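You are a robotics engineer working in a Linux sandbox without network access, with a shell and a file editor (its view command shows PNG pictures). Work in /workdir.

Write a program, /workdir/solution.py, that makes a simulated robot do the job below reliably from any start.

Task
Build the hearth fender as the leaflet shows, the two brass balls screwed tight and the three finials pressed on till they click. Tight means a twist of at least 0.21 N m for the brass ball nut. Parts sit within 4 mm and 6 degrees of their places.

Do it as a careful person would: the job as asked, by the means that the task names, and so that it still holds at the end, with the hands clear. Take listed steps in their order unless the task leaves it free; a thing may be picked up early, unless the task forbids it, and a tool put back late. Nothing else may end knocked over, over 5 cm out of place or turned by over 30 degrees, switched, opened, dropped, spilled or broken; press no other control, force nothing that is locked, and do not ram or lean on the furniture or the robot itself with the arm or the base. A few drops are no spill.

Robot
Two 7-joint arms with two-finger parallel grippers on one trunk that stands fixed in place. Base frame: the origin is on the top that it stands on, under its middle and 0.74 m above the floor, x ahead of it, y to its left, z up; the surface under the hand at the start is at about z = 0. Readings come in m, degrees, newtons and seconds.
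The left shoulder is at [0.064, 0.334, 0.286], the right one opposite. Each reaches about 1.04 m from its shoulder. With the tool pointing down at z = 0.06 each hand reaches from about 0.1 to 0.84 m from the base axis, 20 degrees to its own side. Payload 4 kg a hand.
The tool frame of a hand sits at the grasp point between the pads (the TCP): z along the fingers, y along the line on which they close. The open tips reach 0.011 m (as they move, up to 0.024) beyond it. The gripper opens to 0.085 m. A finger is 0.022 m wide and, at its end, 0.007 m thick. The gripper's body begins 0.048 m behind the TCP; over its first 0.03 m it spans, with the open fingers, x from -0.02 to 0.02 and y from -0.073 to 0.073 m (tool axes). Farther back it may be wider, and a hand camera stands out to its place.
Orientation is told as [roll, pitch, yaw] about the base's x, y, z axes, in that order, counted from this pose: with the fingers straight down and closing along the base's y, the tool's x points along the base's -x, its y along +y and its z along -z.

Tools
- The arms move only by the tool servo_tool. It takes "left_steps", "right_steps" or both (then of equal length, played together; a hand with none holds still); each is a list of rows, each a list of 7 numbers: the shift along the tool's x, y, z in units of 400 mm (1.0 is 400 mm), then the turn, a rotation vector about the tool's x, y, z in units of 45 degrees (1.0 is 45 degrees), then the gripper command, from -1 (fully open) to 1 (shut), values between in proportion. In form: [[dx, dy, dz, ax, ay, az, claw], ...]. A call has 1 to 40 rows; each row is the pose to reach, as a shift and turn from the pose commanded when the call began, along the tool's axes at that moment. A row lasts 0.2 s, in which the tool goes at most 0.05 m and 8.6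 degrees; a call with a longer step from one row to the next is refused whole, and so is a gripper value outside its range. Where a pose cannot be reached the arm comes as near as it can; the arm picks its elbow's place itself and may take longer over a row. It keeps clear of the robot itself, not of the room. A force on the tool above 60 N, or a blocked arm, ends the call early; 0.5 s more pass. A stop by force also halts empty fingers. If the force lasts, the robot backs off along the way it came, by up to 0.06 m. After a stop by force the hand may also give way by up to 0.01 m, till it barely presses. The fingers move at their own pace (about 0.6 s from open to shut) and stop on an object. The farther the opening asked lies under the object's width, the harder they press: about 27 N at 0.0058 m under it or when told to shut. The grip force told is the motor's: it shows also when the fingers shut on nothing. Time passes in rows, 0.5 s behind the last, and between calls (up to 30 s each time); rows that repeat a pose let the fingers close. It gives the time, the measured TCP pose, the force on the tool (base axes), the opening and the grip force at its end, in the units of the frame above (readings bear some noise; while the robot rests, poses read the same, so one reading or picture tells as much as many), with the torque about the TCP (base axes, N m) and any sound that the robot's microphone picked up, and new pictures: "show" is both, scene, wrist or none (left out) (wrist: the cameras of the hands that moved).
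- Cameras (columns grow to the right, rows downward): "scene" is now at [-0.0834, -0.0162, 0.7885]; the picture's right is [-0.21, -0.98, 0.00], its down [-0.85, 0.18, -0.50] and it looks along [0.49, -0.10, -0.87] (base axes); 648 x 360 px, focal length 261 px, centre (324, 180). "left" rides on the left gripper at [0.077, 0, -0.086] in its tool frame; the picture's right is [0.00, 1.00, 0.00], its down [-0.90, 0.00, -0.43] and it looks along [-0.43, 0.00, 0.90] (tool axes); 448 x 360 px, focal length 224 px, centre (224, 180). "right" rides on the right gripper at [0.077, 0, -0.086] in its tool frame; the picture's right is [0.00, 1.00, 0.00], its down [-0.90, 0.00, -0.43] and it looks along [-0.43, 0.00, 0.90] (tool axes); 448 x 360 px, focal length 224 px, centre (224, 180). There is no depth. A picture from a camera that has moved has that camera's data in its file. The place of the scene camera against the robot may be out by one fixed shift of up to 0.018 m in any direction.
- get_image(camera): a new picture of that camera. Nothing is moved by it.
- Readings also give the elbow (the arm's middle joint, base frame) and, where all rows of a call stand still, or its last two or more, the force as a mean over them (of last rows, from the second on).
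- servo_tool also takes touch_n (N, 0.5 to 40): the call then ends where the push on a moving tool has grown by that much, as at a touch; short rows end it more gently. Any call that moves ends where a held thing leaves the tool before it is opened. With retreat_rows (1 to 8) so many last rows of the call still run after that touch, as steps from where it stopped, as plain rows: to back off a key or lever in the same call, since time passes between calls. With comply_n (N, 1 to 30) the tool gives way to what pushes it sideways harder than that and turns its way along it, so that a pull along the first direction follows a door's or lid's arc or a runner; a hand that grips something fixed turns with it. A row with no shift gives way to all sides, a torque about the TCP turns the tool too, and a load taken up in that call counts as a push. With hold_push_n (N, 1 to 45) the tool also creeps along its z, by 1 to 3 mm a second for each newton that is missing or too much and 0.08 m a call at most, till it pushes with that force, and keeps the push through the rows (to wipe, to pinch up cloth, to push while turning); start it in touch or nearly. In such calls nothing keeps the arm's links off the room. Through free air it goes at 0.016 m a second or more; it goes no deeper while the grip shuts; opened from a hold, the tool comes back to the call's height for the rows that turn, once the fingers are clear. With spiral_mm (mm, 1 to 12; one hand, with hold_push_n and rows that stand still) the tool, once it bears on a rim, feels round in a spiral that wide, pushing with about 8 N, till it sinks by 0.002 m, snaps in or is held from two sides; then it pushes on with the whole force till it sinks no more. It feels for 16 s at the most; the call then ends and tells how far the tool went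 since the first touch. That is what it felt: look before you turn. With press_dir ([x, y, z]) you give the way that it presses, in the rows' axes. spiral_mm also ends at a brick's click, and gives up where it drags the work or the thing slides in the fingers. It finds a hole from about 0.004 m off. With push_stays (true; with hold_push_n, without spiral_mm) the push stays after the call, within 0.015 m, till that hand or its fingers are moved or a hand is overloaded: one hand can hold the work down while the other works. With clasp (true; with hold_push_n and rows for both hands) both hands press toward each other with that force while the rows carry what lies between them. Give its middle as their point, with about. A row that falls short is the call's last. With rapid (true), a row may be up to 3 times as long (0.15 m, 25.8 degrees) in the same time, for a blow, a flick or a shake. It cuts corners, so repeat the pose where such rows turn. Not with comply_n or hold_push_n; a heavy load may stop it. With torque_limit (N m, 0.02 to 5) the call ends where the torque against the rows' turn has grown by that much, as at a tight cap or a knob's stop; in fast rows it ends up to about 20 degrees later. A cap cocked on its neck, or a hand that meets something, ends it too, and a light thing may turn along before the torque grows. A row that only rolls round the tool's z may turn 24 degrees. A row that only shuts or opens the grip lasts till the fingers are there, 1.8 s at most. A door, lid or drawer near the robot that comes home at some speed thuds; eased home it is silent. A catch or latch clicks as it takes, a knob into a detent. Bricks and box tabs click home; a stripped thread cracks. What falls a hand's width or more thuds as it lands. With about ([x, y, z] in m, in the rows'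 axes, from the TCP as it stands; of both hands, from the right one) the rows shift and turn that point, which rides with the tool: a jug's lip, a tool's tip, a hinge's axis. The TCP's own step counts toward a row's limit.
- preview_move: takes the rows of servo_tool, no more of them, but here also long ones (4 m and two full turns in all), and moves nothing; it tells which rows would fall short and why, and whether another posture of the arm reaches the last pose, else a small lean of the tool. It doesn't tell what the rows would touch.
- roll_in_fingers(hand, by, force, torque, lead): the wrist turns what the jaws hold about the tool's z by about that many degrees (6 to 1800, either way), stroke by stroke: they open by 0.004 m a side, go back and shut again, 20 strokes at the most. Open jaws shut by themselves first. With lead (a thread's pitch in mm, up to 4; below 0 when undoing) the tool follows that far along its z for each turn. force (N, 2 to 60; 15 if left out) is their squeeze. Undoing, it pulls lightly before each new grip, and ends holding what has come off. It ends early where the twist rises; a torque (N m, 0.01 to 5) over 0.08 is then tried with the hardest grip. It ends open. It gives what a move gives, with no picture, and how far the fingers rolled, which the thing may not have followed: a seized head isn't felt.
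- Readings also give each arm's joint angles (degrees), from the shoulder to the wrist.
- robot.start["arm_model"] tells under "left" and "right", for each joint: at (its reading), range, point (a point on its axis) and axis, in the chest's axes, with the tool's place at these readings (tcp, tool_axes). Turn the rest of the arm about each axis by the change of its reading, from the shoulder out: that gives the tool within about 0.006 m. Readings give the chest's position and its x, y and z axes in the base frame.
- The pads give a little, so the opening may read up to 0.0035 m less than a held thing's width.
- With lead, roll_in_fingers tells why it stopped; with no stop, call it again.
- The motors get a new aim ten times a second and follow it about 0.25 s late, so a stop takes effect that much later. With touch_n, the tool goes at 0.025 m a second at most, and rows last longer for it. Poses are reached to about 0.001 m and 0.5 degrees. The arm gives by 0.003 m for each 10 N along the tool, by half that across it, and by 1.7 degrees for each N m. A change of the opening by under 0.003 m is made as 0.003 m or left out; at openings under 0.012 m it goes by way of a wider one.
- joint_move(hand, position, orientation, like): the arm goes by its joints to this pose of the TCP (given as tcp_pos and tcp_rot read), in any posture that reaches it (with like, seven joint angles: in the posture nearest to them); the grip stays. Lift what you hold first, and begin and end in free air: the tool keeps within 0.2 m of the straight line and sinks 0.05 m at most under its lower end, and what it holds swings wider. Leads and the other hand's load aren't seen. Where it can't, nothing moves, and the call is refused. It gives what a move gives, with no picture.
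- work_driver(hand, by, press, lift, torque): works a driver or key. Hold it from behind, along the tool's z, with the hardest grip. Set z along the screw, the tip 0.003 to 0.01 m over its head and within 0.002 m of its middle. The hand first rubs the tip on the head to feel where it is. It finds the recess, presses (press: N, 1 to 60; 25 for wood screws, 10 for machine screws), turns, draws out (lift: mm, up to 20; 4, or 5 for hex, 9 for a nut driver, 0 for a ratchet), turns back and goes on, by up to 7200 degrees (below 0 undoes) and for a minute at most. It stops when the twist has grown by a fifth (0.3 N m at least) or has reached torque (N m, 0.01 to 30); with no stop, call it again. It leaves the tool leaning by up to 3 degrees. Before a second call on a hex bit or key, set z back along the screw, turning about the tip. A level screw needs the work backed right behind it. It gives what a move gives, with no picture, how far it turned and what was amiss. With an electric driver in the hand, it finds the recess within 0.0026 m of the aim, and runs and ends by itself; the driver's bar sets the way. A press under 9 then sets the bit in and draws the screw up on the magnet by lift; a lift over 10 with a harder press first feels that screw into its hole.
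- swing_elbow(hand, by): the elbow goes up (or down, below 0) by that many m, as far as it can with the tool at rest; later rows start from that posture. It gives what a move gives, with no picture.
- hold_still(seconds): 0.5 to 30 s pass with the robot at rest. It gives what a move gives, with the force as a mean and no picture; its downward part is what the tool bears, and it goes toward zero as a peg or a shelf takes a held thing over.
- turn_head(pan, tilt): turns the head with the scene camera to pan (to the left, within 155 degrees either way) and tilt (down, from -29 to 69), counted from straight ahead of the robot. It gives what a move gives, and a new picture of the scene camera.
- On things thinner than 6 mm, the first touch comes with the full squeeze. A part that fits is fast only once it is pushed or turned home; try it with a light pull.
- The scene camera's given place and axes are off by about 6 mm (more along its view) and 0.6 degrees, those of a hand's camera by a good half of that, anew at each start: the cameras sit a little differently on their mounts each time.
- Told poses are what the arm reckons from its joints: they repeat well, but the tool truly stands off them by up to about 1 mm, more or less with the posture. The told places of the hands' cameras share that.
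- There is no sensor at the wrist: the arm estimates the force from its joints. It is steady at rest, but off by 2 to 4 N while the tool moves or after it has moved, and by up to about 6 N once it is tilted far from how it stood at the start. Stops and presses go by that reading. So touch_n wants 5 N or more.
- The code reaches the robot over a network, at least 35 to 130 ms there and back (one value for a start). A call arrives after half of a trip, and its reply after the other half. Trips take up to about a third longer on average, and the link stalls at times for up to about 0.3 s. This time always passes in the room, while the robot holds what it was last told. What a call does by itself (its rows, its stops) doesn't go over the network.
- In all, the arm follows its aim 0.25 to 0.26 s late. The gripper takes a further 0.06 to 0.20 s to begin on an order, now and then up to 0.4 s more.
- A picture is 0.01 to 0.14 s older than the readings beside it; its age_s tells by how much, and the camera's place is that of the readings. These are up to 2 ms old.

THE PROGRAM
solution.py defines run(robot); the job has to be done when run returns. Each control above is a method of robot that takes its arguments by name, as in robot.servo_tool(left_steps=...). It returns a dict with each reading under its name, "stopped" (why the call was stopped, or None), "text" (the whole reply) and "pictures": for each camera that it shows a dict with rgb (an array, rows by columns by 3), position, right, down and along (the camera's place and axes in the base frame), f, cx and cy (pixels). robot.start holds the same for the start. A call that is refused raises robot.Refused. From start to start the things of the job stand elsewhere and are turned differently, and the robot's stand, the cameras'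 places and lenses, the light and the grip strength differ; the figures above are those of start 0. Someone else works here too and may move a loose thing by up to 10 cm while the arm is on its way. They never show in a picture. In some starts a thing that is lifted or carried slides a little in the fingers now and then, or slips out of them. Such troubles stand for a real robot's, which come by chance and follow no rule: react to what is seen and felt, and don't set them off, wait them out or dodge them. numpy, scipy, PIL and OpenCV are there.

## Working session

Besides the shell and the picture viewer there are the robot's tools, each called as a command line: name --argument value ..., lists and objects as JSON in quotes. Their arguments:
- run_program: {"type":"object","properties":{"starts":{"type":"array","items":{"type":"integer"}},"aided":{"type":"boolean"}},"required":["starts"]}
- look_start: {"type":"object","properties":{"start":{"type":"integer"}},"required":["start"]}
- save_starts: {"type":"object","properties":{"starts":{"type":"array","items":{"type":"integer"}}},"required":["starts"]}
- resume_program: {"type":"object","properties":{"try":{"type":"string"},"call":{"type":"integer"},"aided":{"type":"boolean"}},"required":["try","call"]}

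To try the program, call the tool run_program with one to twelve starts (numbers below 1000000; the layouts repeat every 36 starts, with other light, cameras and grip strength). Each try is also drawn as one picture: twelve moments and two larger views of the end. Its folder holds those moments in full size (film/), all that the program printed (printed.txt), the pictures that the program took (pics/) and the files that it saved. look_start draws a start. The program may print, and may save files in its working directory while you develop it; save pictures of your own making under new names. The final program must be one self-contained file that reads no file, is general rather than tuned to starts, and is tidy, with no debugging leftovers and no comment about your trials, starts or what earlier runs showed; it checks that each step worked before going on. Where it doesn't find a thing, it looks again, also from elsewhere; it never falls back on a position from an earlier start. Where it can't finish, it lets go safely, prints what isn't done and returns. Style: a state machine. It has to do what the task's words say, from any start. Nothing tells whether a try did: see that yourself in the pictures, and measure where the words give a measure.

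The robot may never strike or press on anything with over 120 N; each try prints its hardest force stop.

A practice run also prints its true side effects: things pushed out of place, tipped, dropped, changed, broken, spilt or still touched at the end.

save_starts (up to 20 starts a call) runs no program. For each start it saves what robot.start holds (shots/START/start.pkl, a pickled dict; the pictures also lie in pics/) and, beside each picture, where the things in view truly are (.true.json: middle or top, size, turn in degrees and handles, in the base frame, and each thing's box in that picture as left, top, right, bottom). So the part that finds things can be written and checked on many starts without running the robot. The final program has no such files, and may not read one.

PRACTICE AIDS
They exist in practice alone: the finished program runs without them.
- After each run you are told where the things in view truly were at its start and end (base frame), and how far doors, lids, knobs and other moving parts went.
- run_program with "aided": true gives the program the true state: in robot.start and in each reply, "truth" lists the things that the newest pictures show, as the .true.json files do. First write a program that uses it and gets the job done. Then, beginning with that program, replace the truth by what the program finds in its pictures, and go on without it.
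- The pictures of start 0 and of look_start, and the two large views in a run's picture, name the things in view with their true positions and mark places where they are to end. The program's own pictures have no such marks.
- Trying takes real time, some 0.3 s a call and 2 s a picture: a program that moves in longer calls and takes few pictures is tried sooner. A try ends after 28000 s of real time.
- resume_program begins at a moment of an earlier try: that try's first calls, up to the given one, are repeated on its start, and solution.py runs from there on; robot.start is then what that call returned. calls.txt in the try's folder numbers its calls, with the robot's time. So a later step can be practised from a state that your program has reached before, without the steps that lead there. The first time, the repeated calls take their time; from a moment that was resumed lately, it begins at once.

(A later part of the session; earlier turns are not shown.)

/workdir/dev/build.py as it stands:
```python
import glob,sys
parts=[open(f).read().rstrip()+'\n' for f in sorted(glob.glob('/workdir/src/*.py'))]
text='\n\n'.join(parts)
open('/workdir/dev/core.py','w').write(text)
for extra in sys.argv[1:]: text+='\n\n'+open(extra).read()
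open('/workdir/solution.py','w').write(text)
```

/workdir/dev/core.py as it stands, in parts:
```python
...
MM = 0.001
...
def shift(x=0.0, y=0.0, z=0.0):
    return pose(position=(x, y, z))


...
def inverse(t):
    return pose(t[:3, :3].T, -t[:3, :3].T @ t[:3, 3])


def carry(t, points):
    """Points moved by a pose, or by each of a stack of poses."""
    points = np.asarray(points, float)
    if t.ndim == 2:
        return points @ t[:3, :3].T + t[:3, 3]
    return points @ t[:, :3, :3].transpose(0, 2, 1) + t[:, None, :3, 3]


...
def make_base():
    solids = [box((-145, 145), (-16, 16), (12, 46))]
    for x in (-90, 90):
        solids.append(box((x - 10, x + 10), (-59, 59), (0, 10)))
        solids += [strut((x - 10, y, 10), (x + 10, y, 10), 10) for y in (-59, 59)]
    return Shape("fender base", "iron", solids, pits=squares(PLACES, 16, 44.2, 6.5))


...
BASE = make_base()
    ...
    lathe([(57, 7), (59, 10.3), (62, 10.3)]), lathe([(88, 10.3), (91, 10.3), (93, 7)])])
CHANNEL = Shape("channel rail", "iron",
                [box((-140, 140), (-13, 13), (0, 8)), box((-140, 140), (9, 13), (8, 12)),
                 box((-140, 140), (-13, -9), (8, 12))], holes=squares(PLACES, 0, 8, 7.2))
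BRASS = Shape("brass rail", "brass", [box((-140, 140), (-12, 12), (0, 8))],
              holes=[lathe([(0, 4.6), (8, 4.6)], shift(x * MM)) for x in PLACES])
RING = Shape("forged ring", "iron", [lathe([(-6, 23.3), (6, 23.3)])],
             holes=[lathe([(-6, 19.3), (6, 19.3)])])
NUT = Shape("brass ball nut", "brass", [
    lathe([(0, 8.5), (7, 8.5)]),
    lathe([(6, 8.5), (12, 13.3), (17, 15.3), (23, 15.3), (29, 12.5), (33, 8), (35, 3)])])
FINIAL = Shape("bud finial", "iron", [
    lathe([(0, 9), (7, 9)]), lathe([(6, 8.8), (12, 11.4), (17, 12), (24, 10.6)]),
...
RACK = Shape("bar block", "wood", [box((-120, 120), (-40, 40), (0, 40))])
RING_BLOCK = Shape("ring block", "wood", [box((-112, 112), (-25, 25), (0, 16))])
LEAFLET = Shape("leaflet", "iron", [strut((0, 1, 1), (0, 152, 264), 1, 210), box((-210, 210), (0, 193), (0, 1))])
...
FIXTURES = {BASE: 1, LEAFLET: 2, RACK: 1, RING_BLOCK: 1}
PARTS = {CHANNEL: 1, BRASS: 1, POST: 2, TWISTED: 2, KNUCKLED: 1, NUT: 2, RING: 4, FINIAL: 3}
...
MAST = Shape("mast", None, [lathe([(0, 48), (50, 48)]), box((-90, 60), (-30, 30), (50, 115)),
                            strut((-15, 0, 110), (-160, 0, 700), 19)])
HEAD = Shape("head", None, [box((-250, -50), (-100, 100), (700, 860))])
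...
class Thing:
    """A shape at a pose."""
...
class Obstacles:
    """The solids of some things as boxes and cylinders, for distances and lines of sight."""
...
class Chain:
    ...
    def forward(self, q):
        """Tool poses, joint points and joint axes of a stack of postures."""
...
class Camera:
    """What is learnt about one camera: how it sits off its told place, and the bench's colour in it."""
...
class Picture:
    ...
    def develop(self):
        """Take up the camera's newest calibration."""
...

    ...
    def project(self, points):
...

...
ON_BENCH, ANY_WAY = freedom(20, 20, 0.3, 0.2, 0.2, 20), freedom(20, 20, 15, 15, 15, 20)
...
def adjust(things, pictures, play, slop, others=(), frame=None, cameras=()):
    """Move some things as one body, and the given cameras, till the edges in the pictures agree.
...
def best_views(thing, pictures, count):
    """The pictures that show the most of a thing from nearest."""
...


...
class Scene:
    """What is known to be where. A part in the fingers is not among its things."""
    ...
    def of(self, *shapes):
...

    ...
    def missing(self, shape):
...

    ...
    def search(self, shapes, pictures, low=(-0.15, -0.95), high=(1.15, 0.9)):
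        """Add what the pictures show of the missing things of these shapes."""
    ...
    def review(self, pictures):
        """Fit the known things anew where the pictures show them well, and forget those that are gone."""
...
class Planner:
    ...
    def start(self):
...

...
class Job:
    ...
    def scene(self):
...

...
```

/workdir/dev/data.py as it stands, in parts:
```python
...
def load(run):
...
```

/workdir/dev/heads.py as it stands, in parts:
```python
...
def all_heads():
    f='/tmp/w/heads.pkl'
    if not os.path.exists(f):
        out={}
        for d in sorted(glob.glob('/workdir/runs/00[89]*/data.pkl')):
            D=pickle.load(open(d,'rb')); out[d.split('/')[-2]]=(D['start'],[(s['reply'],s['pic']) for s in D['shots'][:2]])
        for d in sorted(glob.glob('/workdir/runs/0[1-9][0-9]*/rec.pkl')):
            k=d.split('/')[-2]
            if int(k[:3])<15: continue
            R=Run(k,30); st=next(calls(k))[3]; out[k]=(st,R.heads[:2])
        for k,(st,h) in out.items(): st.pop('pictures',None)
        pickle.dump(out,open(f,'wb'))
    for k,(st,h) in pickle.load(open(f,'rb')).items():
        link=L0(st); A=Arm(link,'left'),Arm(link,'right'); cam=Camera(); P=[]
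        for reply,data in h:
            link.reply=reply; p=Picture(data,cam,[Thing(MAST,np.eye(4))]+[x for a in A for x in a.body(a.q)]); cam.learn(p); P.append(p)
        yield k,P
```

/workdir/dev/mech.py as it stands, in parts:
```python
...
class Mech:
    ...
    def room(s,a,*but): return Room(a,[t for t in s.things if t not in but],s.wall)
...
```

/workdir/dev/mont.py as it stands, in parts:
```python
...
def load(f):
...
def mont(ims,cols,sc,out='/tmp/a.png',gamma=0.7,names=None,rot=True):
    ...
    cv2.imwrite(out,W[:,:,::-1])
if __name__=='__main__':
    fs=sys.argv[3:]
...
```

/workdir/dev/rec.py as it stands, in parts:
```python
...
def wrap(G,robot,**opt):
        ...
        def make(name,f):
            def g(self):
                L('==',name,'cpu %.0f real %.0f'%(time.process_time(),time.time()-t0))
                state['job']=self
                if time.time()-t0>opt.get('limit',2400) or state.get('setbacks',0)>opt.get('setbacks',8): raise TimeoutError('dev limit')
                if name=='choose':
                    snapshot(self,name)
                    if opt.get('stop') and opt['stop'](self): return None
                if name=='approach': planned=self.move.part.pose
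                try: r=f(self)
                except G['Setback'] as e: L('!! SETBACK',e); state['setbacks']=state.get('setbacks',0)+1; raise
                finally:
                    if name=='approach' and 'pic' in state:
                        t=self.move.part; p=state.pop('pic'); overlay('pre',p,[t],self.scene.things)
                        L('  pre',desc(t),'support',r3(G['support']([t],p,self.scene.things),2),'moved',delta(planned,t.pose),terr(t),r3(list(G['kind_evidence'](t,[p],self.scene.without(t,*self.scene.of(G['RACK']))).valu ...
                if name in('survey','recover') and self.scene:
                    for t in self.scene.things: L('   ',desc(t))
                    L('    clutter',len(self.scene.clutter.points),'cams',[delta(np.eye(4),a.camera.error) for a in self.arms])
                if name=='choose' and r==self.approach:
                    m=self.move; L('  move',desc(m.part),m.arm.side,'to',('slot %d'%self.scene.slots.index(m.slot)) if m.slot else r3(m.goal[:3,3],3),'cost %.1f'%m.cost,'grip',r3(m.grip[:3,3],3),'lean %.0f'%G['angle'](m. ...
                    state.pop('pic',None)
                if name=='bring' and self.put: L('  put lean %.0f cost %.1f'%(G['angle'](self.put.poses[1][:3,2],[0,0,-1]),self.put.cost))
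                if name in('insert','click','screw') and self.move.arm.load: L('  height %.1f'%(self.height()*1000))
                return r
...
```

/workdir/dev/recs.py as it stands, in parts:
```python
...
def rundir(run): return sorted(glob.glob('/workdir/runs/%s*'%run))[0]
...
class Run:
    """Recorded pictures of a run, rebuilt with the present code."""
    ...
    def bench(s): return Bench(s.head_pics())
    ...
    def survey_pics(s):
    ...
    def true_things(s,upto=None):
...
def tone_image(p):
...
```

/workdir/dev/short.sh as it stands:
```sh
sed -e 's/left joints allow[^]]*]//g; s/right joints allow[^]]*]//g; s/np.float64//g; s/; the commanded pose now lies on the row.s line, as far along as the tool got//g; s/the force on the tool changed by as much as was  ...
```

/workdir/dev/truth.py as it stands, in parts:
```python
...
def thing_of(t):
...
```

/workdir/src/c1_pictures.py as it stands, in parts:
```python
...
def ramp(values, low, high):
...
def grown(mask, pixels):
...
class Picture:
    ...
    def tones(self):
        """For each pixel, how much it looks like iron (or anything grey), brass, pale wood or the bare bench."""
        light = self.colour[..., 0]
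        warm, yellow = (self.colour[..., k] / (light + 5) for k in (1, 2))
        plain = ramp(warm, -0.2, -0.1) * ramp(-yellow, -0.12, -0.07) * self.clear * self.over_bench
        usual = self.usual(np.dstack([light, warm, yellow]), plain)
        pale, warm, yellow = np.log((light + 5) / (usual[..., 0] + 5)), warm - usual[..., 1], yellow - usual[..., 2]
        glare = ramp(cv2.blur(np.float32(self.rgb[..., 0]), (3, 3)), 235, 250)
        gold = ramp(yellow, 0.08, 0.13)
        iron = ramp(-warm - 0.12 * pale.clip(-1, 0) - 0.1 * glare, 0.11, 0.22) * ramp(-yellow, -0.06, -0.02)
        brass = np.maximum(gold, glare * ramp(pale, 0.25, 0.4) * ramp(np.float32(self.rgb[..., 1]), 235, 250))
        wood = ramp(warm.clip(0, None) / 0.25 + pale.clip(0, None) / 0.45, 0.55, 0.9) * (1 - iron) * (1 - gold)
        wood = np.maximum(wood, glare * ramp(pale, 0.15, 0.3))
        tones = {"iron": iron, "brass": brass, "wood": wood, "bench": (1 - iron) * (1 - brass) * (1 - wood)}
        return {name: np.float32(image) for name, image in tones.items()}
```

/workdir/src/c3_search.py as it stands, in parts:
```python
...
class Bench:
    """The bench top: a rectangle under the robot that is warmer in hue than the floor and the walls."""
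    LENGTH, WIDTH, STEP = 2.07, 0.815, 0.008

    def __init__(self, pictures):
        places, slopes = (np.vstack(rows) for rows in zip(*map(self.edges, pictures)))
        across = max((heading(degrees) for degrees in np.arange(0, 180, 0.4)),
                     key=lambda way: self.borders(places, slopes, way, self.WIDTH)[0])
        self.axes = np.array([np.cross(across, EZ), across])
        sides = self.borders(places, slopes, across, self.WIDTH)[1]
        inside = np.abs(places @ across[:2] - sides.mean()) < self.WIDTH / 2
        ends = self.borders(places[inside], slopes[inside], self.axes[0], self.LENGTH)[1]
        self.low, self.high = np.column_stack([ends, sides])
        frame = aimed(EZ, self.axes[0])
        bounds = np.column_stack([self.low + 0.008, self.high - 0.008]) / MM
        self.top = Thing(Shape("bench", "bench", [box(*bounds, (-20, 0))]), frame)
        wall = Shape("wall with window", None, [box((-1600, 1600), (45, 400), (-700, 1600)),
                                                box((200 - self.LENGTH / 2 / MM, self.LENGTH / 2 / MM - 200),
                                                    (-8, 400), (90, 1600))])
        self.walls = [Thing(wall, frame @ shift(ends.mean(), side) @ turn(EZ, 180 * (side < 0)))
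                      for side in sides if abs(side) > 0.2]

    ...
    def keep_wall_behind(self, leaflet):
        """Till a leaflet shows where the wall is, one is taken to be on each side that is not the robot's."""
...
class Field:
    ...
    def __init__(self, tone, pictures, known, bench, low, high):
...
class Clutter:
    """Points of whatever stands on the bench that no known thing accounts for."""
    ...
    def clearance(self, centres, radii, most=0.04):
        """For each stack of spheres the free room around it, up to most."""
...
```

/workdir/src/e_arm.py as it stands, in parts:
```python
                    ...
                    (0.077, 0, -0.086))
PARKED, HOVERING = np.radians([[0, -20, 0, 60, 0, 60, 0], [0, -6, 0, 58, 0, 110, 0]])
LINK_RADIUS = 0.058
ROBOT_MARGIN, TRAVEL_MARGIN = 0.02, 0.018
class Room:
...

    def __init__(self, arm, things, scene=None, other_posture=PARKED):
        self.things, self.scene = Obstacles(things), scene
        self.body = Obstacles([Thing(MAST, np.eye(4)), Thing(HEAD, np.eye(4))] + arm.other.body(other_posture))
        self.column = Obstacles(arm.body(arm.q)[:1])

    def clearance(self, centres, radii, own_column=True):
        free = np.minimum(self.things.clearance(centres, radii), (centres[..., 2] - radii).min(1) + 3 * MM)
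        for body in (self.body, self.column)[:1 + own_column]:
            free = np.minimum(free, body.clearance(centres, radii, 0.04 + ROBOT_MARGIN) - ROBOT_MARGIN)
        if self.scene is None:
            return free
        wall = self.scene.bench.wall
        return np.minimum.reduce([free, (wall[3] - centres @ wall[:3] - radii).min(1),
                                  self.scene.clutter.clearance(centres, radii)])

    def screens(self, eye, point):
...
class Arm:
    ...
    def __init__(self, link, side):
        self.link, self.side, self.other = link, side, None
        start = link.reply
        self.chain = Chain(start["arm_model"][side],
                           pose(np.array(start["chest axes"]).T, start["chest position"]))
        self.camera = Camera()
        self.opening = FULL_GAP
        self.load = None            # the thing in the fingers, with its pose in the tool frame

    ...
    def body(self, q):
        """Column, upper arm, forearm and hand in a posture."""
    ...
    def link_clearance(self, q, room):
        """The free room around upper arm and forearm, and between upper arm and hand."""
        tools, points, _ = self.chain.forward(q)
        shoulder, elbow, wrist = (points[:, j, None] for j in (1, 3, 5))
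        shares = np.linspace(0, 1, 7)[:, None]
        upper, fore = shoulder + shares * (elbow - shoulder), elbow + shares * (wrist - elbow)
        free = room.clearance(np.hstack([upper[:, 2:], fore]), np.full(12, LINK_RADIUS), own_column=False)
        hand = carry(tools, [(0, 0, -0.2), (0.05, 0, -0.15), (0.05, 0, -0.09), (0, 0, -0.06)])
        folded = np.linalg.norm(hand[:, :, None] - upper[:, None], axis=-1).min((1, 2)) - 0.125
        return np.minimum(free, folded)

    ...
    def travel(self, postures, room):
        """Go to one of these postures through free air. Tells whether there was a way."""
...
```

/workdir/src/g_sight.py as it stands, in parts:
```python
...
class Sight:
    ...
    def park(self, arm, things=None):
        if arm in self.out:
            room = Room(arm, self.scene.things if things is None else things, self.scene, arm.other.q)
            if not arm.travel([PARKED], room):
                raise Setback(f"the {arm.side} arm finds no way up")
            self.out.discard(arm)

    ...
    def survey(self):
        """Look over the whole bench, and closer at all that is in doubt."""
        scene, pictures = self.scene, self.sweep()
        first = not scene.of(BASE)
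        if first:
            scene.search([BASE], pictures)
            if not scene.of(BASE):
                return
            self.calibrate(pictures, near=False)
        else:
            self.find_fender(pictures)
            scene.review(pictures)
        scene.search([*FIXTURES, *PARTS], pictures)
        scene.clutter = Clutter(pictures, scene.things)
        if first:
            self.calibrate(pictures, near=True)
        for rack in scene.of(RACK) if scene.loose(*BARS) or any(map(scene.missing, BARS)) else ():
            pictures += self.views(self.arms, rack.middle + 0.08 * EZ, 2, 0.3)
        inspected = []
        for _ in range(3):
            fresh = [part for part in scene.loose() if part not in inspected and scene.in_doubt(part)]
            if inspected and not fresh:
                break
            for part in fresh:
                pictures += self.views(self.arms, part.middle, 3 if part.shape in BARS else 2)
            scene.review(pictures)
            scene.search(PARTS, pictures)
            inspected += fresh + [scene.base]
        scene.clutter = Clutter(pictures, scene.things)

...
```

View /tmp/a.png

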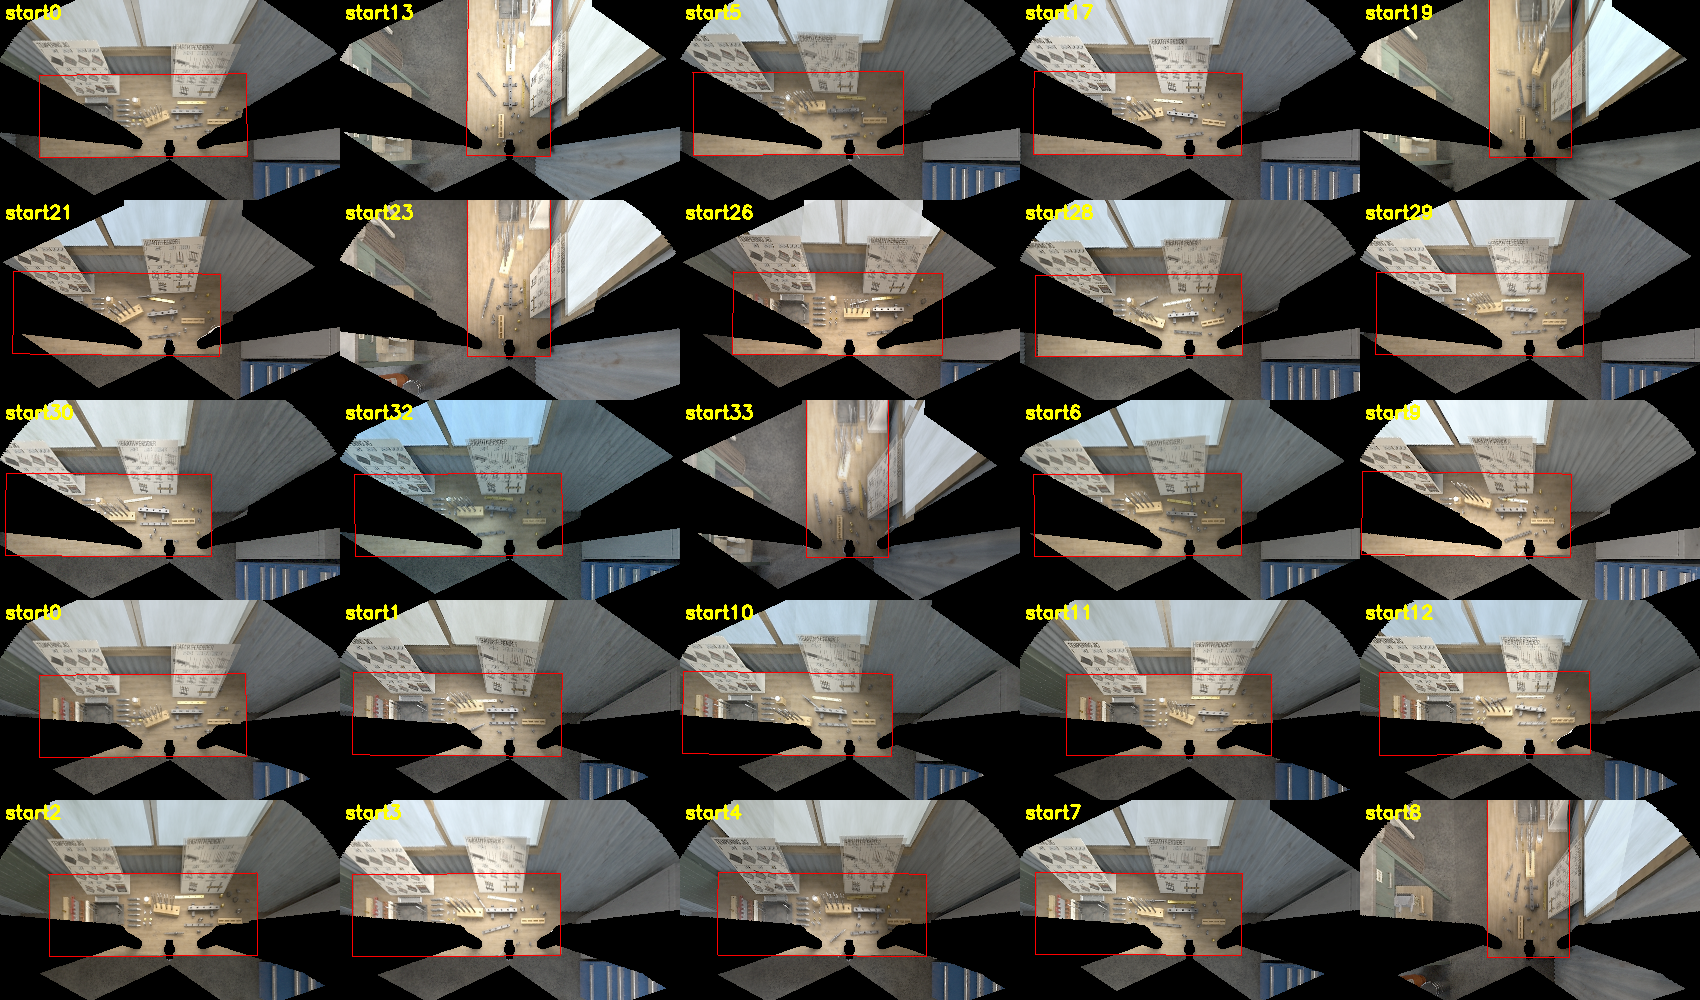

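```bash
cd /workdir && python3 - <<'E'
s=open('src/c3_search.py').read()
s=s.replace("LENGTH, WIDTH, STEP = 2.07, 0.815, 0.008","LENGTH, WIDTH, STEP = 2.075, 0.82, 0.008")
s=s.replace("np.column_stack([self.low + 0.008, self.high - 0.008]) / MM","np.column_stack([self.low + 0.02, self.high - 0.02]) / MM")
open('src/c3_search.py','w').write(s)
s=open('src/e_arm.py').read()
s=s.replace('''PARKED, HOVERING = np.radians([[0, -20, 0, 60, 0, 60, 0], [0, -6, 0, 58, 0, 110, 0]])
LINK_RADIUS = 0.058''','''HOVERING = np.radians([0, -6, 0, 58, 0, 110, 0])
LINK_RADIUS, ELBOW_RADIUS = 0.058, 0.068''')
s=s.replace('''    def __init__(self, arm, things, scene=None, other_posture=PARKED):
        self.things, self.scene = Obstacles(things), scene
        self.body = Obstacles([Thing(MAST, np.eye(4)), Thing(HEAD, np.eye(4))] + arm.other.body(other_posture))
''','''    def __init__(self, arm, things, scene=None, other_posture=None):
        self.things, self.scene = Obstacles([*things, *(scene.bench.walls if scene else ())]), scene
        other = arm.other.body(arm.other.parked if other_posture is None else other_posture)
        self.body = Obstacles([Thing(MAST, np.eye(4)), Thing(HEAD, np.eye(4))] + other)
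''')
s=s.replace('''        if self.scene is None:
            return free
        wall = self.scene.bench.wall
        return np.minimum.reduce([free, (wall[3] - centres @ wall[:3] - radii).min(1),
                                  self.scene.clutter.clearance(centres, radii)])
''','''        return np.minimum(free, self.scene.clutter.clearance(centres, radii)) if self.scene else free
''')
s=s.replace('''        self.camera = Camera()
        self.opening''','''        upright = np.radians([[0, -20, swing, 60, 0, 60, 0] for swing in (-12, 12)])
        self.parked = upright[np.abs(self.chain.forward(upright)[0][:, 1, 3]).argmin()]     # leaning inward
        self.camera = Camera()
        self.opening''')
s=s.replace('''        free = room.clearance(np.hstack([upper[:, 2:], fore]), np.full(12, LINK_RADIUS), own_column=False)
''','''        radii = np.where(np.arange(11) == 4, ELBOW_RADIUS, LINK_RADIUS)
        free = room.clearance(np.hstack([upper[:, 2:], fore[:, 1:]]), radii, own_column=False)
''')
open('src/e_arm.py','w').write(s)
s=open('src/g_sight.py').read()
s=s.replace("arm.travel([PARKED], room)","arm.travel([arm.parked], room)")
s=s.replace('''        scene.clutter = Clutter(pictures, scene.things)
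        if first:
''','''        scene.clutter = Clutter(pictures, scene.things)
        if scene.of(LEAFLET):
            scene.bench.keep_wall_behind(max(scene.of(LEAFLET), key=lambda leaflet: leaflet.score))
        if first:
''')
open('src/g_sight.py','w').write(s)
E
grep -n PARKED src/*.py dev/fake.py; python3 dev/build.py; cat > /tmp/w/t1.py <<'E'
import sys; sys.path[:0]=['/workdir/dev']
from recs import *
import json
for s in range(36):
    T={}
    for f in glob.glob('/workdir/shots/%d/pics/*.true.json'%s):
        for t in json.load(open(f))['things']: T[t['name'],tuple(t['centre'])]=t
    T=list(T.values()); r=[t for t in T if t['name']=='bar block']
    bars=[t for t in T if t['name'] in('collared post','twisted bar','knuckled bar')]
    if r:
        P=inverse(thing_of(r[0]).pose)
        o=sorted((round(carry(P,t['centre'])[0]/0.048,1),t['name'][0],round(1000*carry(P,t['centre'])[1]),t['tilt'],t['centre'][2]) for t in bars)
    else: o=[(t['name'][0],t['tilt']) for t in bars]
    st=pickle.load(open('/workdir/shots/%d/start.pkl'%s,'rb'))
    print(s,len(T),r and r[0]['centre'][:2],' '.join('%s%s'%(x[1],x[0]) if len(x)>2 and x[3]<3 and abs(x[2])<3 else str(x) for x in o), 'Relbow',st['right_elbow'],st['right_tcp_pos'] if s in (8,13,14,19,23,33) else '')
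E
python3 /tmp/w/t1.py | sed 's/np.float64//g' | cut -c1-220
```

```text
0 16 [] ('c', 0) ('t', 0) ('k', 95) ('t', 0) ('c', 0) Relbow [0.191, -0.3091, 0.6849] 
1 16 [] ('c', 0) ('t', 0) ('k', 95) ('t', 0) ('c', 0) Relbow [0.191, -0.3549, 0.6849] 
2 16 [] ('c', 0) ('t', 0) ('k', 95) ('t', 0) ('c', 0) Relbow [0.1599, -0.3021, 0.694] 
3 16 [] ('c', 0) ('t', 0) ('k', 95) ('t', 0) ('c', 0) Relbow [0.2129, -0.475, 0.651] 
4 16 [] ('c', 0) ('t', 0) ('k', 95) ('t', 0) ('c', 0) Relbow [0.1901, -0.2219, 0.6711] 
5 16 [] ('c', 0) ('t', 4) ('k', 97) ('t', 0) ('c', 0) Relbow [0.2631, -0.4978, 0.6141] 
6 16 [] ('c', 0) ('t', 0) ('k', 76) ('t', 0) ('c', 0) Relbow [0.2382, -0.5221, 0.615] 
7 16 [] ('c', 0) ('t', 0) ('k', 95) ('t', 0) ('c', 0) Relbow [0.191, -0.3468, 0.685] 
8 16 [] ('c', 0) ('t', 0) ('k', 95) ('t', 0) ('c', 0) Relbow [0.2099, -0.3349, 0.6789] [0.4406, -0.1312, 0.3068]
9 16 [] ('c', 0) ('t', 0) ('k', 100) ('t', 0) ('c', 0) Relbow [0.1529, -0.2452, 0.687] 
10 16 [] ('c', 0) ('k', 95) ('t', 0) ('c', 0) Relbow [0.2178, -0.287, 0.6739] 
11 16 [0.316, 0.071] t-2.0 c-1.0 ((-0.5), 'k', 125, 95, 0.013) c0.0 t1.0 Relbow [0.2061, -0.352, 0.68] 
12 16 [] ('c', 0) ('t', 0) ('k', 95) ('t', 0) ('c', 0) Relbow [0.25, -0.532, 0.603] 
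13 16 [] ('c', 0) ('t', 0) ('k', 90) ('t', 0) ('c', 0) Relbow [0.2001, -0.334, 0.683] [0.4398, -0.1342, 0.331]
14 16 [] ('c', 0) ('t', 0) ('k', 95) ('t', 0) ('c', 0) Relbow [0.209, -0.3349, 0.6791] [0.4383, -0.1391, 0.2802]
15 16 [] ('c', 0) ('t', 0) ('k', 95) ('t', 0) ('c', 0) Relbow [0.2299, -0.3081, 0.6701] 
16 16 [] ('c', 0) ('t', 0) ('k', 95) ('t', 0) ('c', 0) Relbow [0.2079, -0.333, 0.6799] 
17 16 [] ('c', 0) ('t', 0) ('k', 0) ('t', 0) ('c', 0) Relbow [0.1911, -0.344, 0.6861] 
18 16 [] ('c', 0) ('t', 0) ('k', 95) ('t', 0) ('c', 0) Relbow [0.1729, -0.3372, 0.6908] 
19 16 [] ('c', 0) ('t', 0) ('k', 95) ('t', 0) ('c', 0) Relbow [0.1783, -0.3262, 0.69] [0.4314, -0.1601, 0.2935]
20 16 [] ('c', 0) ('t', 0) ('k', 95) ('t', 0) ('c', 0) Relbow [0.2469, -0.3851, 0.6589] 
21 16 [] ('c', 0) ('t', 0) ('k', 99) ('t', 0) ('c', 0) Relbow [0.1799, -0.4958, 0.6541] 
22 16 [] ('c', 0) ('t', 0) ('k', 95) ('t', 0) ('c', 0) Relbow [0.1831, -0.345, 0.688] 
23 16 [] ('c', 0) ('t', 0) ('k', 96) ('t', 0) ('c', 0) Relbow [0.1431, -0.2901, 0.6959] [0.3684, -0.0751, 0.3426]
24 16 [] ('c', 0) ('t', 0) ('k', 95) ('t', 0) ('c', 0) Relbow [0.2041, -0.499, 0.643] 
25 16 [] ('c', 0) ('t', 0) ('k', 95) ('t', 0) ('c', 0) Relbow [0.248, -0.528, 0.6059] 
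26 16 [] ('c', 0) ('t', 0) ('k', 95) ('t', 0) ('c', 0) Relbow [0.244, -0.3299, 0.664] 
27 16 [] ('c', 0) ('t', 0) ('k', 95) ('t', 0) ('c', 0) Relbow [0.2629, -0.2297, 0.6407] 
28 16 [] ('c', 0) ('t', 0) ('k', 95) ('t', 0) ('c', 0) Relbow [0.2561, -0.4281, 0.6449] 
29 16 [] ('c', 0) ('t', 0) ('k', 95) ('t', 0) ('c', 0) Relbow [0.2379, -0.4639, 0.643] 
30 16 [] ('c', 0) ('t', 0) ('k', 0) ('t', 0) ('c', 0) Relbow [0.237, -0.2699, 0.6629] 
31 16 [] ('c', 0) ('t', 0) ('k', 95) ('t', 0) ('c', 0) Relbow [0.2559, -0.434, 0.643] 
32 16 [] ('c', 0) ('t', 0) ('k', 95) ('t', 0) ('c', 0) Relbow [0.1849, -0.3539, 0.687] 
33 16 [] ('c', 0) ('t', 0) ('k', 95) ('t', 0) ('c', 0) Relbow [0.145, -0.29, 0.696] [0.3701, -0.0704, 0.3635]
34 16 [] ('c', 0) ('t', 0) ('k', 95) ('t', 0) ('c', 0) Relbow [0.1751, -0.3831, 0.6871] 
35 16 [] ('c', 0) ('t', 0) ('k', 95) ('t', 0) ('c', 0) Relbow [0.2122, -0.336, 0.6779] 
```

```bash
cd /workdir && cat > dev/sets.py <<'E'
import os; os.environ['OPENBLAS_NUM_THREADS']='1'
import sys,time,json; sys.path[:0]=['/workdir/dev']
from recs import *
import data
cv2.setNumThreads(1)
def layout_truth(s):
    f='/tmp/w/truth_%d.pkl'%(s%36); T=pickle.load(open(f,'rb')) if os.path.exists(f) else []
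    return T
def merge(s,new):
    T=layout_truth(s)
    for t in new:
        if not any(t['name']==x['name'] and np.linalg.norm(np.subtract(t['centre'],x['centre']))<0.012 for x in T): T.append(t)
    pickle.dump(T,open('/tmp/w/truth_%d.pkl'%(s%36),'wb'))
def dataset(key):
    """bench, sweep pictures, close pictures, cams, truth"""
    s=int(key.split('start')[1])
    if key[:3] in('008','009'):
        d,pics,cams=data.load(s); W=pics[2:]
        for k,p in enumerate(W): p.n=k; p.side=p.name
        return d['bench'],W,[],cams,layout_truth(s)
    n0=pickle.load(gzip.open(sorted(glob.glob(rundir(key)+'/snap*'))[0]))['n']
    R=Run(key,n0); P=R.survey_pics()
    return R.bench,[p for p in P if p.eye[2]>0.42],[p for p in P if p.eye[2]<=0.42],R.cams,layout_truth(s)
OLD=[d.split('/')[-2] for d in sorted(glob.glob('/workdir/runs/00[89]*/data.pkl'))]
NEW=[d.split('/')[-1] for d in sorted(glob.glob('/workdir/runs/015*'))]
def short(t): return {'collared post':'post','twisted bar':'twist','knuckled bar':'knuck','brass ball nut':'nut','forged ring':'ring','bud finial':'fin','channel rail':'chan','brass rail':'brass','bar block':'rack','ring block':'rblock','fender base':'base'}.get(t.shape.name,t.shape.name)
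def report(sc,T):
    out=[]
    for t in sc.things:
        tr=[np.array(x['centre']) for x in T if t.shape.name in x['name']]
        e=1000*min(np.linalg.norm(t.middle-x) for x in tr) if tr else 999
        if t.shape is LEAFLET: continue
        if e>3.5 or t.score<0.6 and t.shape in PARTS: out.append('%s%d(%s)'%(short(t),100*t.score,'%d'%e if e<30 else '@%.2f,%.2f,%.2f'%tuple(t.middle)))
    miss=[short(Thing(s,None))+'x%d'%sc.missing(s) for s in (*FIXTURES,*PARTS) if sc.missing(s)]
    return ' '.join(out)+(' MISSING '+' '.join(miss) if miss else '')
if __name__=='__main__':
    for s in range(36):
        for f in glob.glob('/workdir/shots/%d/pics/*.true.json'%s): merge(s,json.load(open(f))['things'])
    for k in OLD: merge(int(k.split('start')[1]),pickle.load(open('/workdir/runs/%s/data.pkl'%k,'rb'))['truth'])
    for k in NEW:
        n0=pickle.load(gzip.open(sorted(glob.glob(rundir(k)+'/snap*'))[0]))['n']
        merge(int(k.split('start')[1]),Run(k,n0).true_things())
    print([len(layout_truth(s)) for s in range(36)])
E
python3 dev/sets.py; cat > dev/t_survey.py <<'E'
import sys; sys.path[:0]=['/workdir/dev']
from sets import *
def first(key):
    bench,W,C,cams,T=dataset(key)
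    sc=Scene(bench); sc.search([BASE],W)
    ch=sum((best_views(sc.base,[p for p in W if p.camera is cams[k]],4) for k in('left','right')),[])
    adjust([sc.base],ch,ON_BENCH,0.012,cameras=[cams['left'],cams['right']])
    for p in W+C: p.develop()
    return sc,W,C,cams,T
if __name__=='__main__':
  for key in sys.argv[1:]:
    for key in {'old':OLD,'new':NEW}.get(key,[key]):
        t0=time.process_time(); sc,W,C,cams,T=first(key)
        sc.search([*FIXTURES,*PARTS],W)
        print(key[4:],'cpu %.0f'%(time.process_time()-t0),report(sc,T),flush=True)
        if C:
            ch=sum((best_views(sc.base,[p for p in C if p.camera is cams[k]],4) for k in('left','right')),[])
            adjust([sc.base],ch,ON_BENCH,0.005,cameras=[cams['left'],cams['right']])
            for p in W+C: p.develop()
            for _ in range(2): sc.review(W+C); sc.search(PARTS,W+C)
            print('      all',report(sc,T),flush=True)
E
(python3 dev/t_survey.py old > /tmp/w/o1.txt 2>&1 &) ; python3 dev/t_survey.py new 2>&1; sleep 20; cat /tmp/w/o1.txt
```

```text
[19, 16, 16, 16, 24, 16, 16, 16, 17, 16, 17, 33, 17, 16, 16, 16, 16, 17, 16, 16, 16, 16, 16, 16, 16, 16, 20, 16, 16, 16, 16, 16, 16, 16, 16, 16]
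start0 cpu 33 rack74(@0.29,0.12,0.02) post52(1) post53(1) twist48(1) twist40(1)
      all rack89(@0.29,0.12,0.02) ring97(3) post49(1) post51(1) twist49(2) twist40(0)
start1 cpu 26 rack72(@0.39,0.37,0.02) rblock97(@0.27,-0.24,0.01) post54(0) post39(0) twist48(1) twist33(0) nut98(@0.39,-0.14,0.02) MISSING leafletx1
      all rack87(@0.39,0.37,0.02) rblock90(@0.27,-0.23,0.01) chan79(3) knuck98(6) nut97(@0.39,-0.14,0.02) fin83(8) post55(2) post54(2) twist52(3) twist42(2) MISSING leafletx1
start10 cpu 27 rack75(@0.27,0.48,0.02) rblock97(@0.27,-0.14,0.01) post52(1) post52(1) twist53(1) twist44(1) nut96(3) nut91(4) ring95(4) ring94(6) fin98(4) MISSING leafletx1
      all rack97(@0.27,0.48,0.02) rblock91(@0.27,-0.14,0.01) post55(1) post55(1) twist55(1) twist51(1) MISSING leafletx1
start11 cpu 36 post43(3) post51(3) twist36(3) twist25(4) fin94(7) fin81(5)
      all twist57(@0.34,0.36,0.01) post40(2) post41(1) twist31(2)
start12 cpu 41 rack82(@0.35,0.27,0.02) rblock95(@0.27,-0.34,0.01) post47(1) post47(0) twist43(1) twist87(@0.46,0.30,0.01) knuck58(@0.75,-0.49,0.01)
      all rack94(@0.35,0.27,0.02) rblock91(@0.27,-0.33,0.01) twist80(@0.46,0.30,0.01) post55(0) post58(1) twist56(1) MISSING knuckx1
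start2 cpu 50 rack77(@0.37,0.02,0.02) rblock98(@0.27,-0.59,0.01) post54(2) post58(1) twist52(1) twist40(2) nut92(@0.42,-0.51,0.01) nut90(4)
      all rack89(@0.38,0.02,0.02) rblock96(@0.27,-0.59,0.01) nut98(@0.42,-0.51,0.02) nut99(3) post53(1) post53(1) twist46(1) twist40(1)
start3 cpu 39 rack76(@0.35,0.36,0.02) rblock91(@0.27,-0.24,0.01) post48(2) post47(2) twist38(2) twist32(2) nut85(@0.40,-0.23,0.02)
      all rack94(@0.35,0.36,0.02) rblock97(@0.27,-0.24,0.01) knuck96(6) nut99(@0.40,-0.23,0.02) fin99(3) twist54(2) twist34(2)
start4 cpu 32 rack56(@0.38,0.10,0.02) rblock92(@0.27,-0.48,0.01) post49(1) post45(1) twist40(1) twist36(1) nut96(@0.41,-0.38,0.01) nut99(5) ring93(22) ring60(@0.25,-0.24,0.01) fin61(@0.24,0.34,0.03)
      all rack53(@0.38,0.10,0.02) rblock82(@0.27,-0.49,0.01) nut85(@0.41,-0.38,0.02) nut97(5) ring90(4) fin88(@0.24,0.33,0.03) ring85(6) ring83(5) post56(3) post55(3) twist48(3) twist47(3)
start7 cpu 29 rack81(@0.35,0.37,0.02) rblock98(@0.27,-0.23,0.01) post44(0) post57(1) twist50(1) twist46(1) nut95(@0.49,-0.39,0.01) nut95(3) MISSING leafletx1
      all rack83(@0.35,0.37,0.02) rblock91(@0.27,-0.23,0.01) nut99(@0.49,-0.39,0.02) post58(1) post52(1) twist52(1) twist49(3) MISSING leafletx1
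start8 cpu 55 rack33(@0.79,-0.02,0.02) rblock94(@0.21,0.08,0.01) post82(@0.75,0.19,0.01) post79(@1.01,0.11,0.06) nut95(4) nut90(4) fin93(4) MISSING leafletx1 twistx2 knuckx1
      all rack61(@0.81,-0.01,0.02) rblock85(@0.21,0.08,0.01) post75(@0.76,0.19,0.01) nut98(4) twist87(@1.15,0.01,0.01) post49(1) twist53(@0.86,-0.02,0.11) MISSING leafletx1 knuckx1
Still running in the background as job /tmp/bash_jobs.1000/06635974806f (pid 5229).
```

```bash
sleep 25; cat /tmp/w/o1.txt; cd /workdir; cat > /tmp/w/r1.py <<'E'
import sys; sys.path[:0]=['/workdir/dev']
from t_survey import *
ims=[]
for key in sys.argv[1:]:
    sc,W,C,cams,T=first(key)
    bars=[thing_of(t) for t in T if t['name'] in('collared post','twisted bar')]
    mid=np.mean([b.middle for b in bars],0)
    probe=Thing(RACK,shift(*mid[:2],0.06))
    V=best_views(probe,W+C,5)
    for p in V:
        c=p.project(mid)
        ims.append(cv2.getRectSubPix(np.uint8(255*(p.rgb/255)**0.8),(240,240),tuple(map(float,c))))
    for p in V:
        ims.append(cv2.getRectSubPix(tone_image(p),(240,240),tuple(map(float,p.project(mid)))))
mont(ims,5,1.3,rot=False,gamma=1)
E
python3 /tmp/w/r1.py 015_start8 015_start12
```

```text
start0 cpu 28 rack76(@0.29,0.12,0.02) post55(2) post57(2) twist59(2) twist47(3)
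start13 cpu 43 rack78(@0.83,-0.01,0.02) rblock96(@0.21,0.08,0.01) twist20(1) post65(@0.63,-0.15,0.01) post74(@1.02,0.12,0.05) twist81(@1.12,0.12,0.01) nut97(@0.21,0.16,0.02) MISSING leafletx1 knuckx1
start5 cpu 29 rack54(@0.39,0.35,0.02) rblock92(@0.27,-0.24,0.01) twist58(2) twist40(2) knuck70(@0.75,-0.42,0.01) nut99(@0.40,-0.22,0.02) nut90(5)
start17 cpu 25 rack72(@0.32,0.37,0.02) rblock92(@0.26,-0.23,0.01) twist57(1) twist53(1)
start19 cpu 32 rack49(@0.83,-0.09,0.02) rblock72(@0.22,0.08,0.01) chan76(4) twist38(4) nut90(3) nut89(@0.17,0.19,0.02) ring80(4) fin93(5) MISSING leafletx1
start21 cpu 28 rack71(@0.33,0.37,0.02) rblock95(@0.27,-0.23,0.01) brass61(23) post52(1) post54(1) twist52(1) twist45(2) nut90(4) nut91(@0.52,-0.38,0.01)
start23 cpu 28 rack71(@0.82,0.03,0.02) rblock95(@0.21,0.08,0.01) post57(1) twist54(2) twist49(1) nut93(@0.19,-0.06,0.01) ring90(4) MISSING leafletx1
start26 cpu 32 post55(1) post58(1) twist55(2) twist51(2) nut92(5) fin90(5)
start28 cpu 36 rack65(@0.27,0.36,0.02) rblock91(@0.26,-0.23,0.01) nut88(@0.48,-0.13,0.01)
start29 cpu 35 rack74(@0.39,0.38,0.02) rblock99(@0.27,-0.23,0.01) twist48(1) nut99(@0.49,-0.35,0.02)
start30 cpu 36 rack73(@0.31,0.44,0.02) rblock98(@0.27,-0.14,0.01) post53(1) post58(0) twist49(0) twist48(0) nut92(4) nut99(@0.38,-0.23,0.02) MISSING leafletx1
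start32 cpu 39 rack52(@0.36,0.37,0.02) rblock97(@0.27,-0.24,0.01) post65(3) twist62(3) twist58(2) nut91(@0.44,-0.18,0.02) fin91(5)
start33 cpu 43 rack71(@0.80,0.04,0.02) rblock98(@0.21,0.08,0.01) post53(1) post46(1) twist43(2) twist61(@0.53,-0.17,0.02) nut92(@0.25,-0.03,0.01) MISSING leafletx1 knuckx1
start6 cpu 39 rack62(@0.39,0.38,0.02) rblock70(@0.27,-0.23,0.01) post52(0) post51(1) twist44(0) twist40(0) knuck55(@0.23,0.71,0.01) nut89(@0.41,-0.27,0.02) ring87(4) ring79(4) fin94(9)
start9 cpu 32 rack69(@0.45,0.47,0.02) rblock94(@0.27,-0.14,0.01) post54(1) post53(0) twist46(1) twist45(1) nut90(4) nut98(@0.39,-0.26,0.02) fin98(3) MISSING leafletx1
```

View /tmp/a.png

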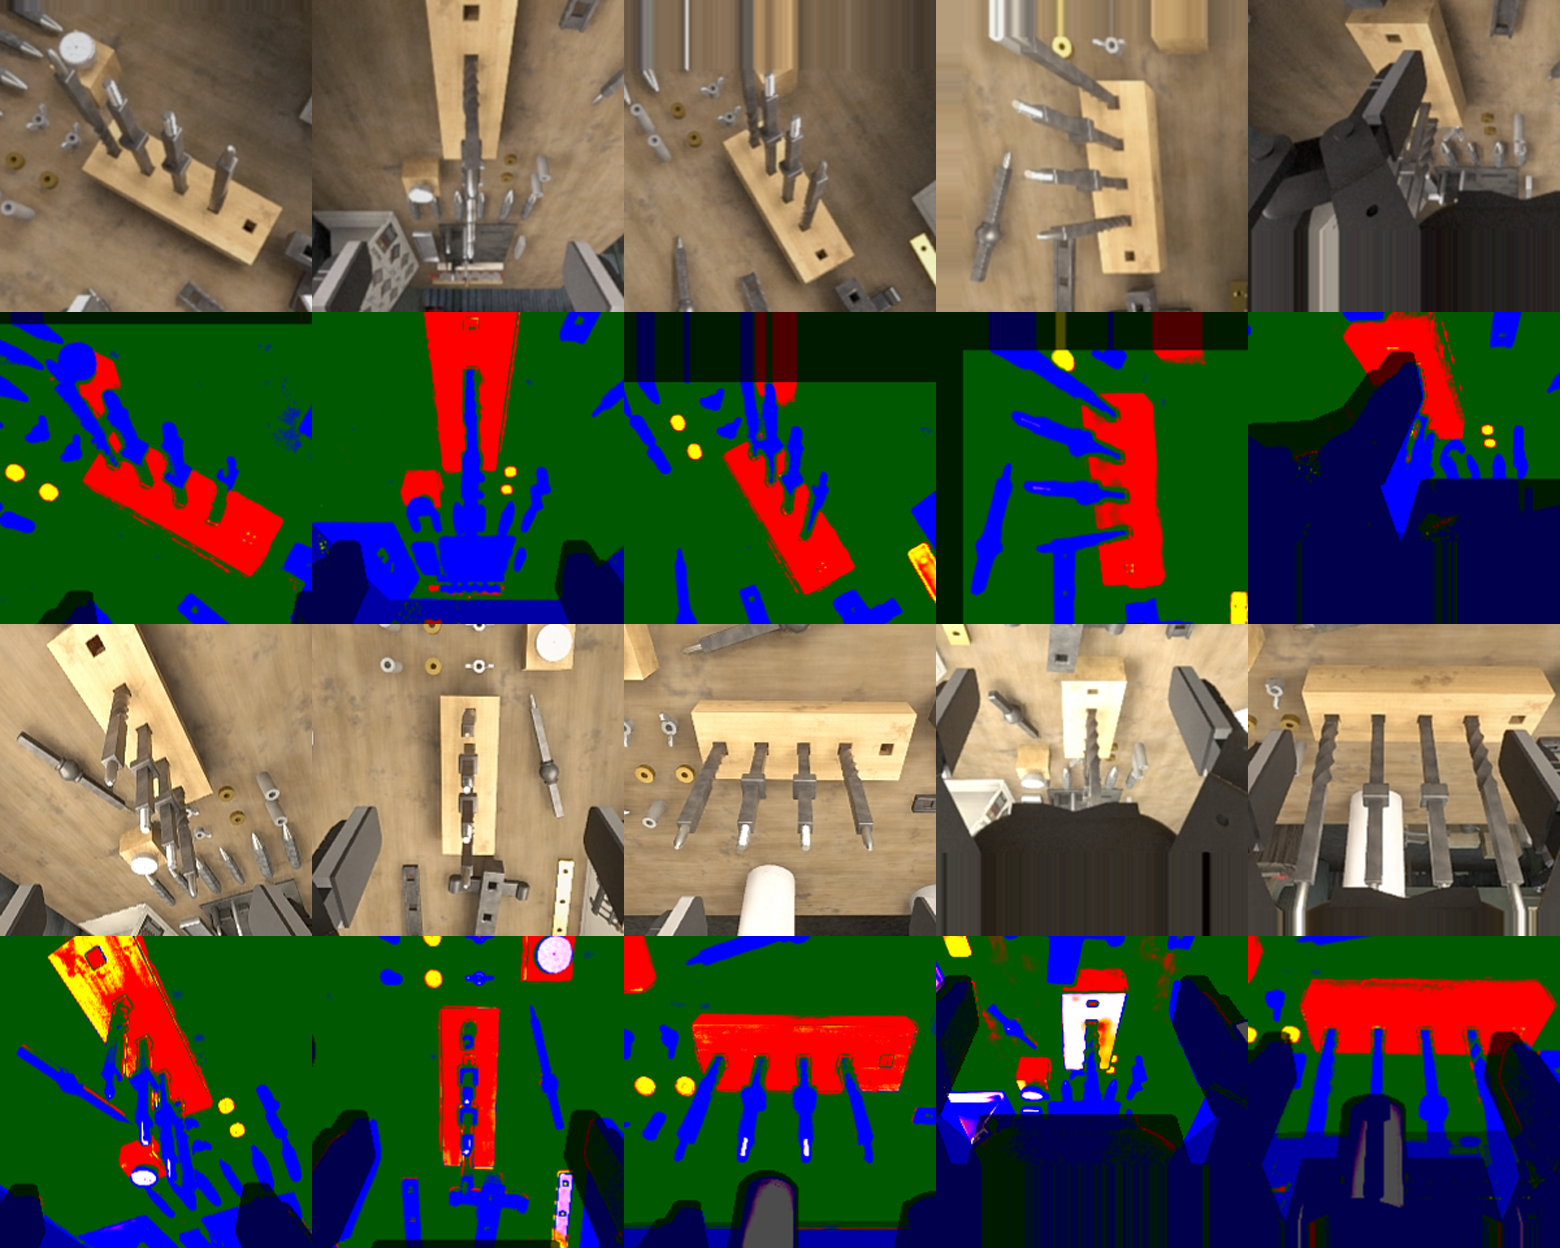

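```bash
cd /workdir && python3 - <<'E'
s=open('src/c1_pictures.py').read()
s=s.replace('''        brass = np.maximum(gold,''','''        # A slim thing before pale wood takes on the wood's hue, but stays dark.
        reach = int(0.012 * self.focal / self.eye[2])
        ground = grown(grown(pale, reach), -reach)
        iron = np.maximum(iron, ramp(ground - pale, 0.4, 0.65) * ramp(ground, 0.1, 0.25) * (1 - gold))
        brass = np.maximum(gold,''')
open('src/c1_pictures.py','w').write(s)
E
python3 dev/build.py; python3 /tmp/w/r1.py 015_start8 008_start13
```

```text
(no output)
```

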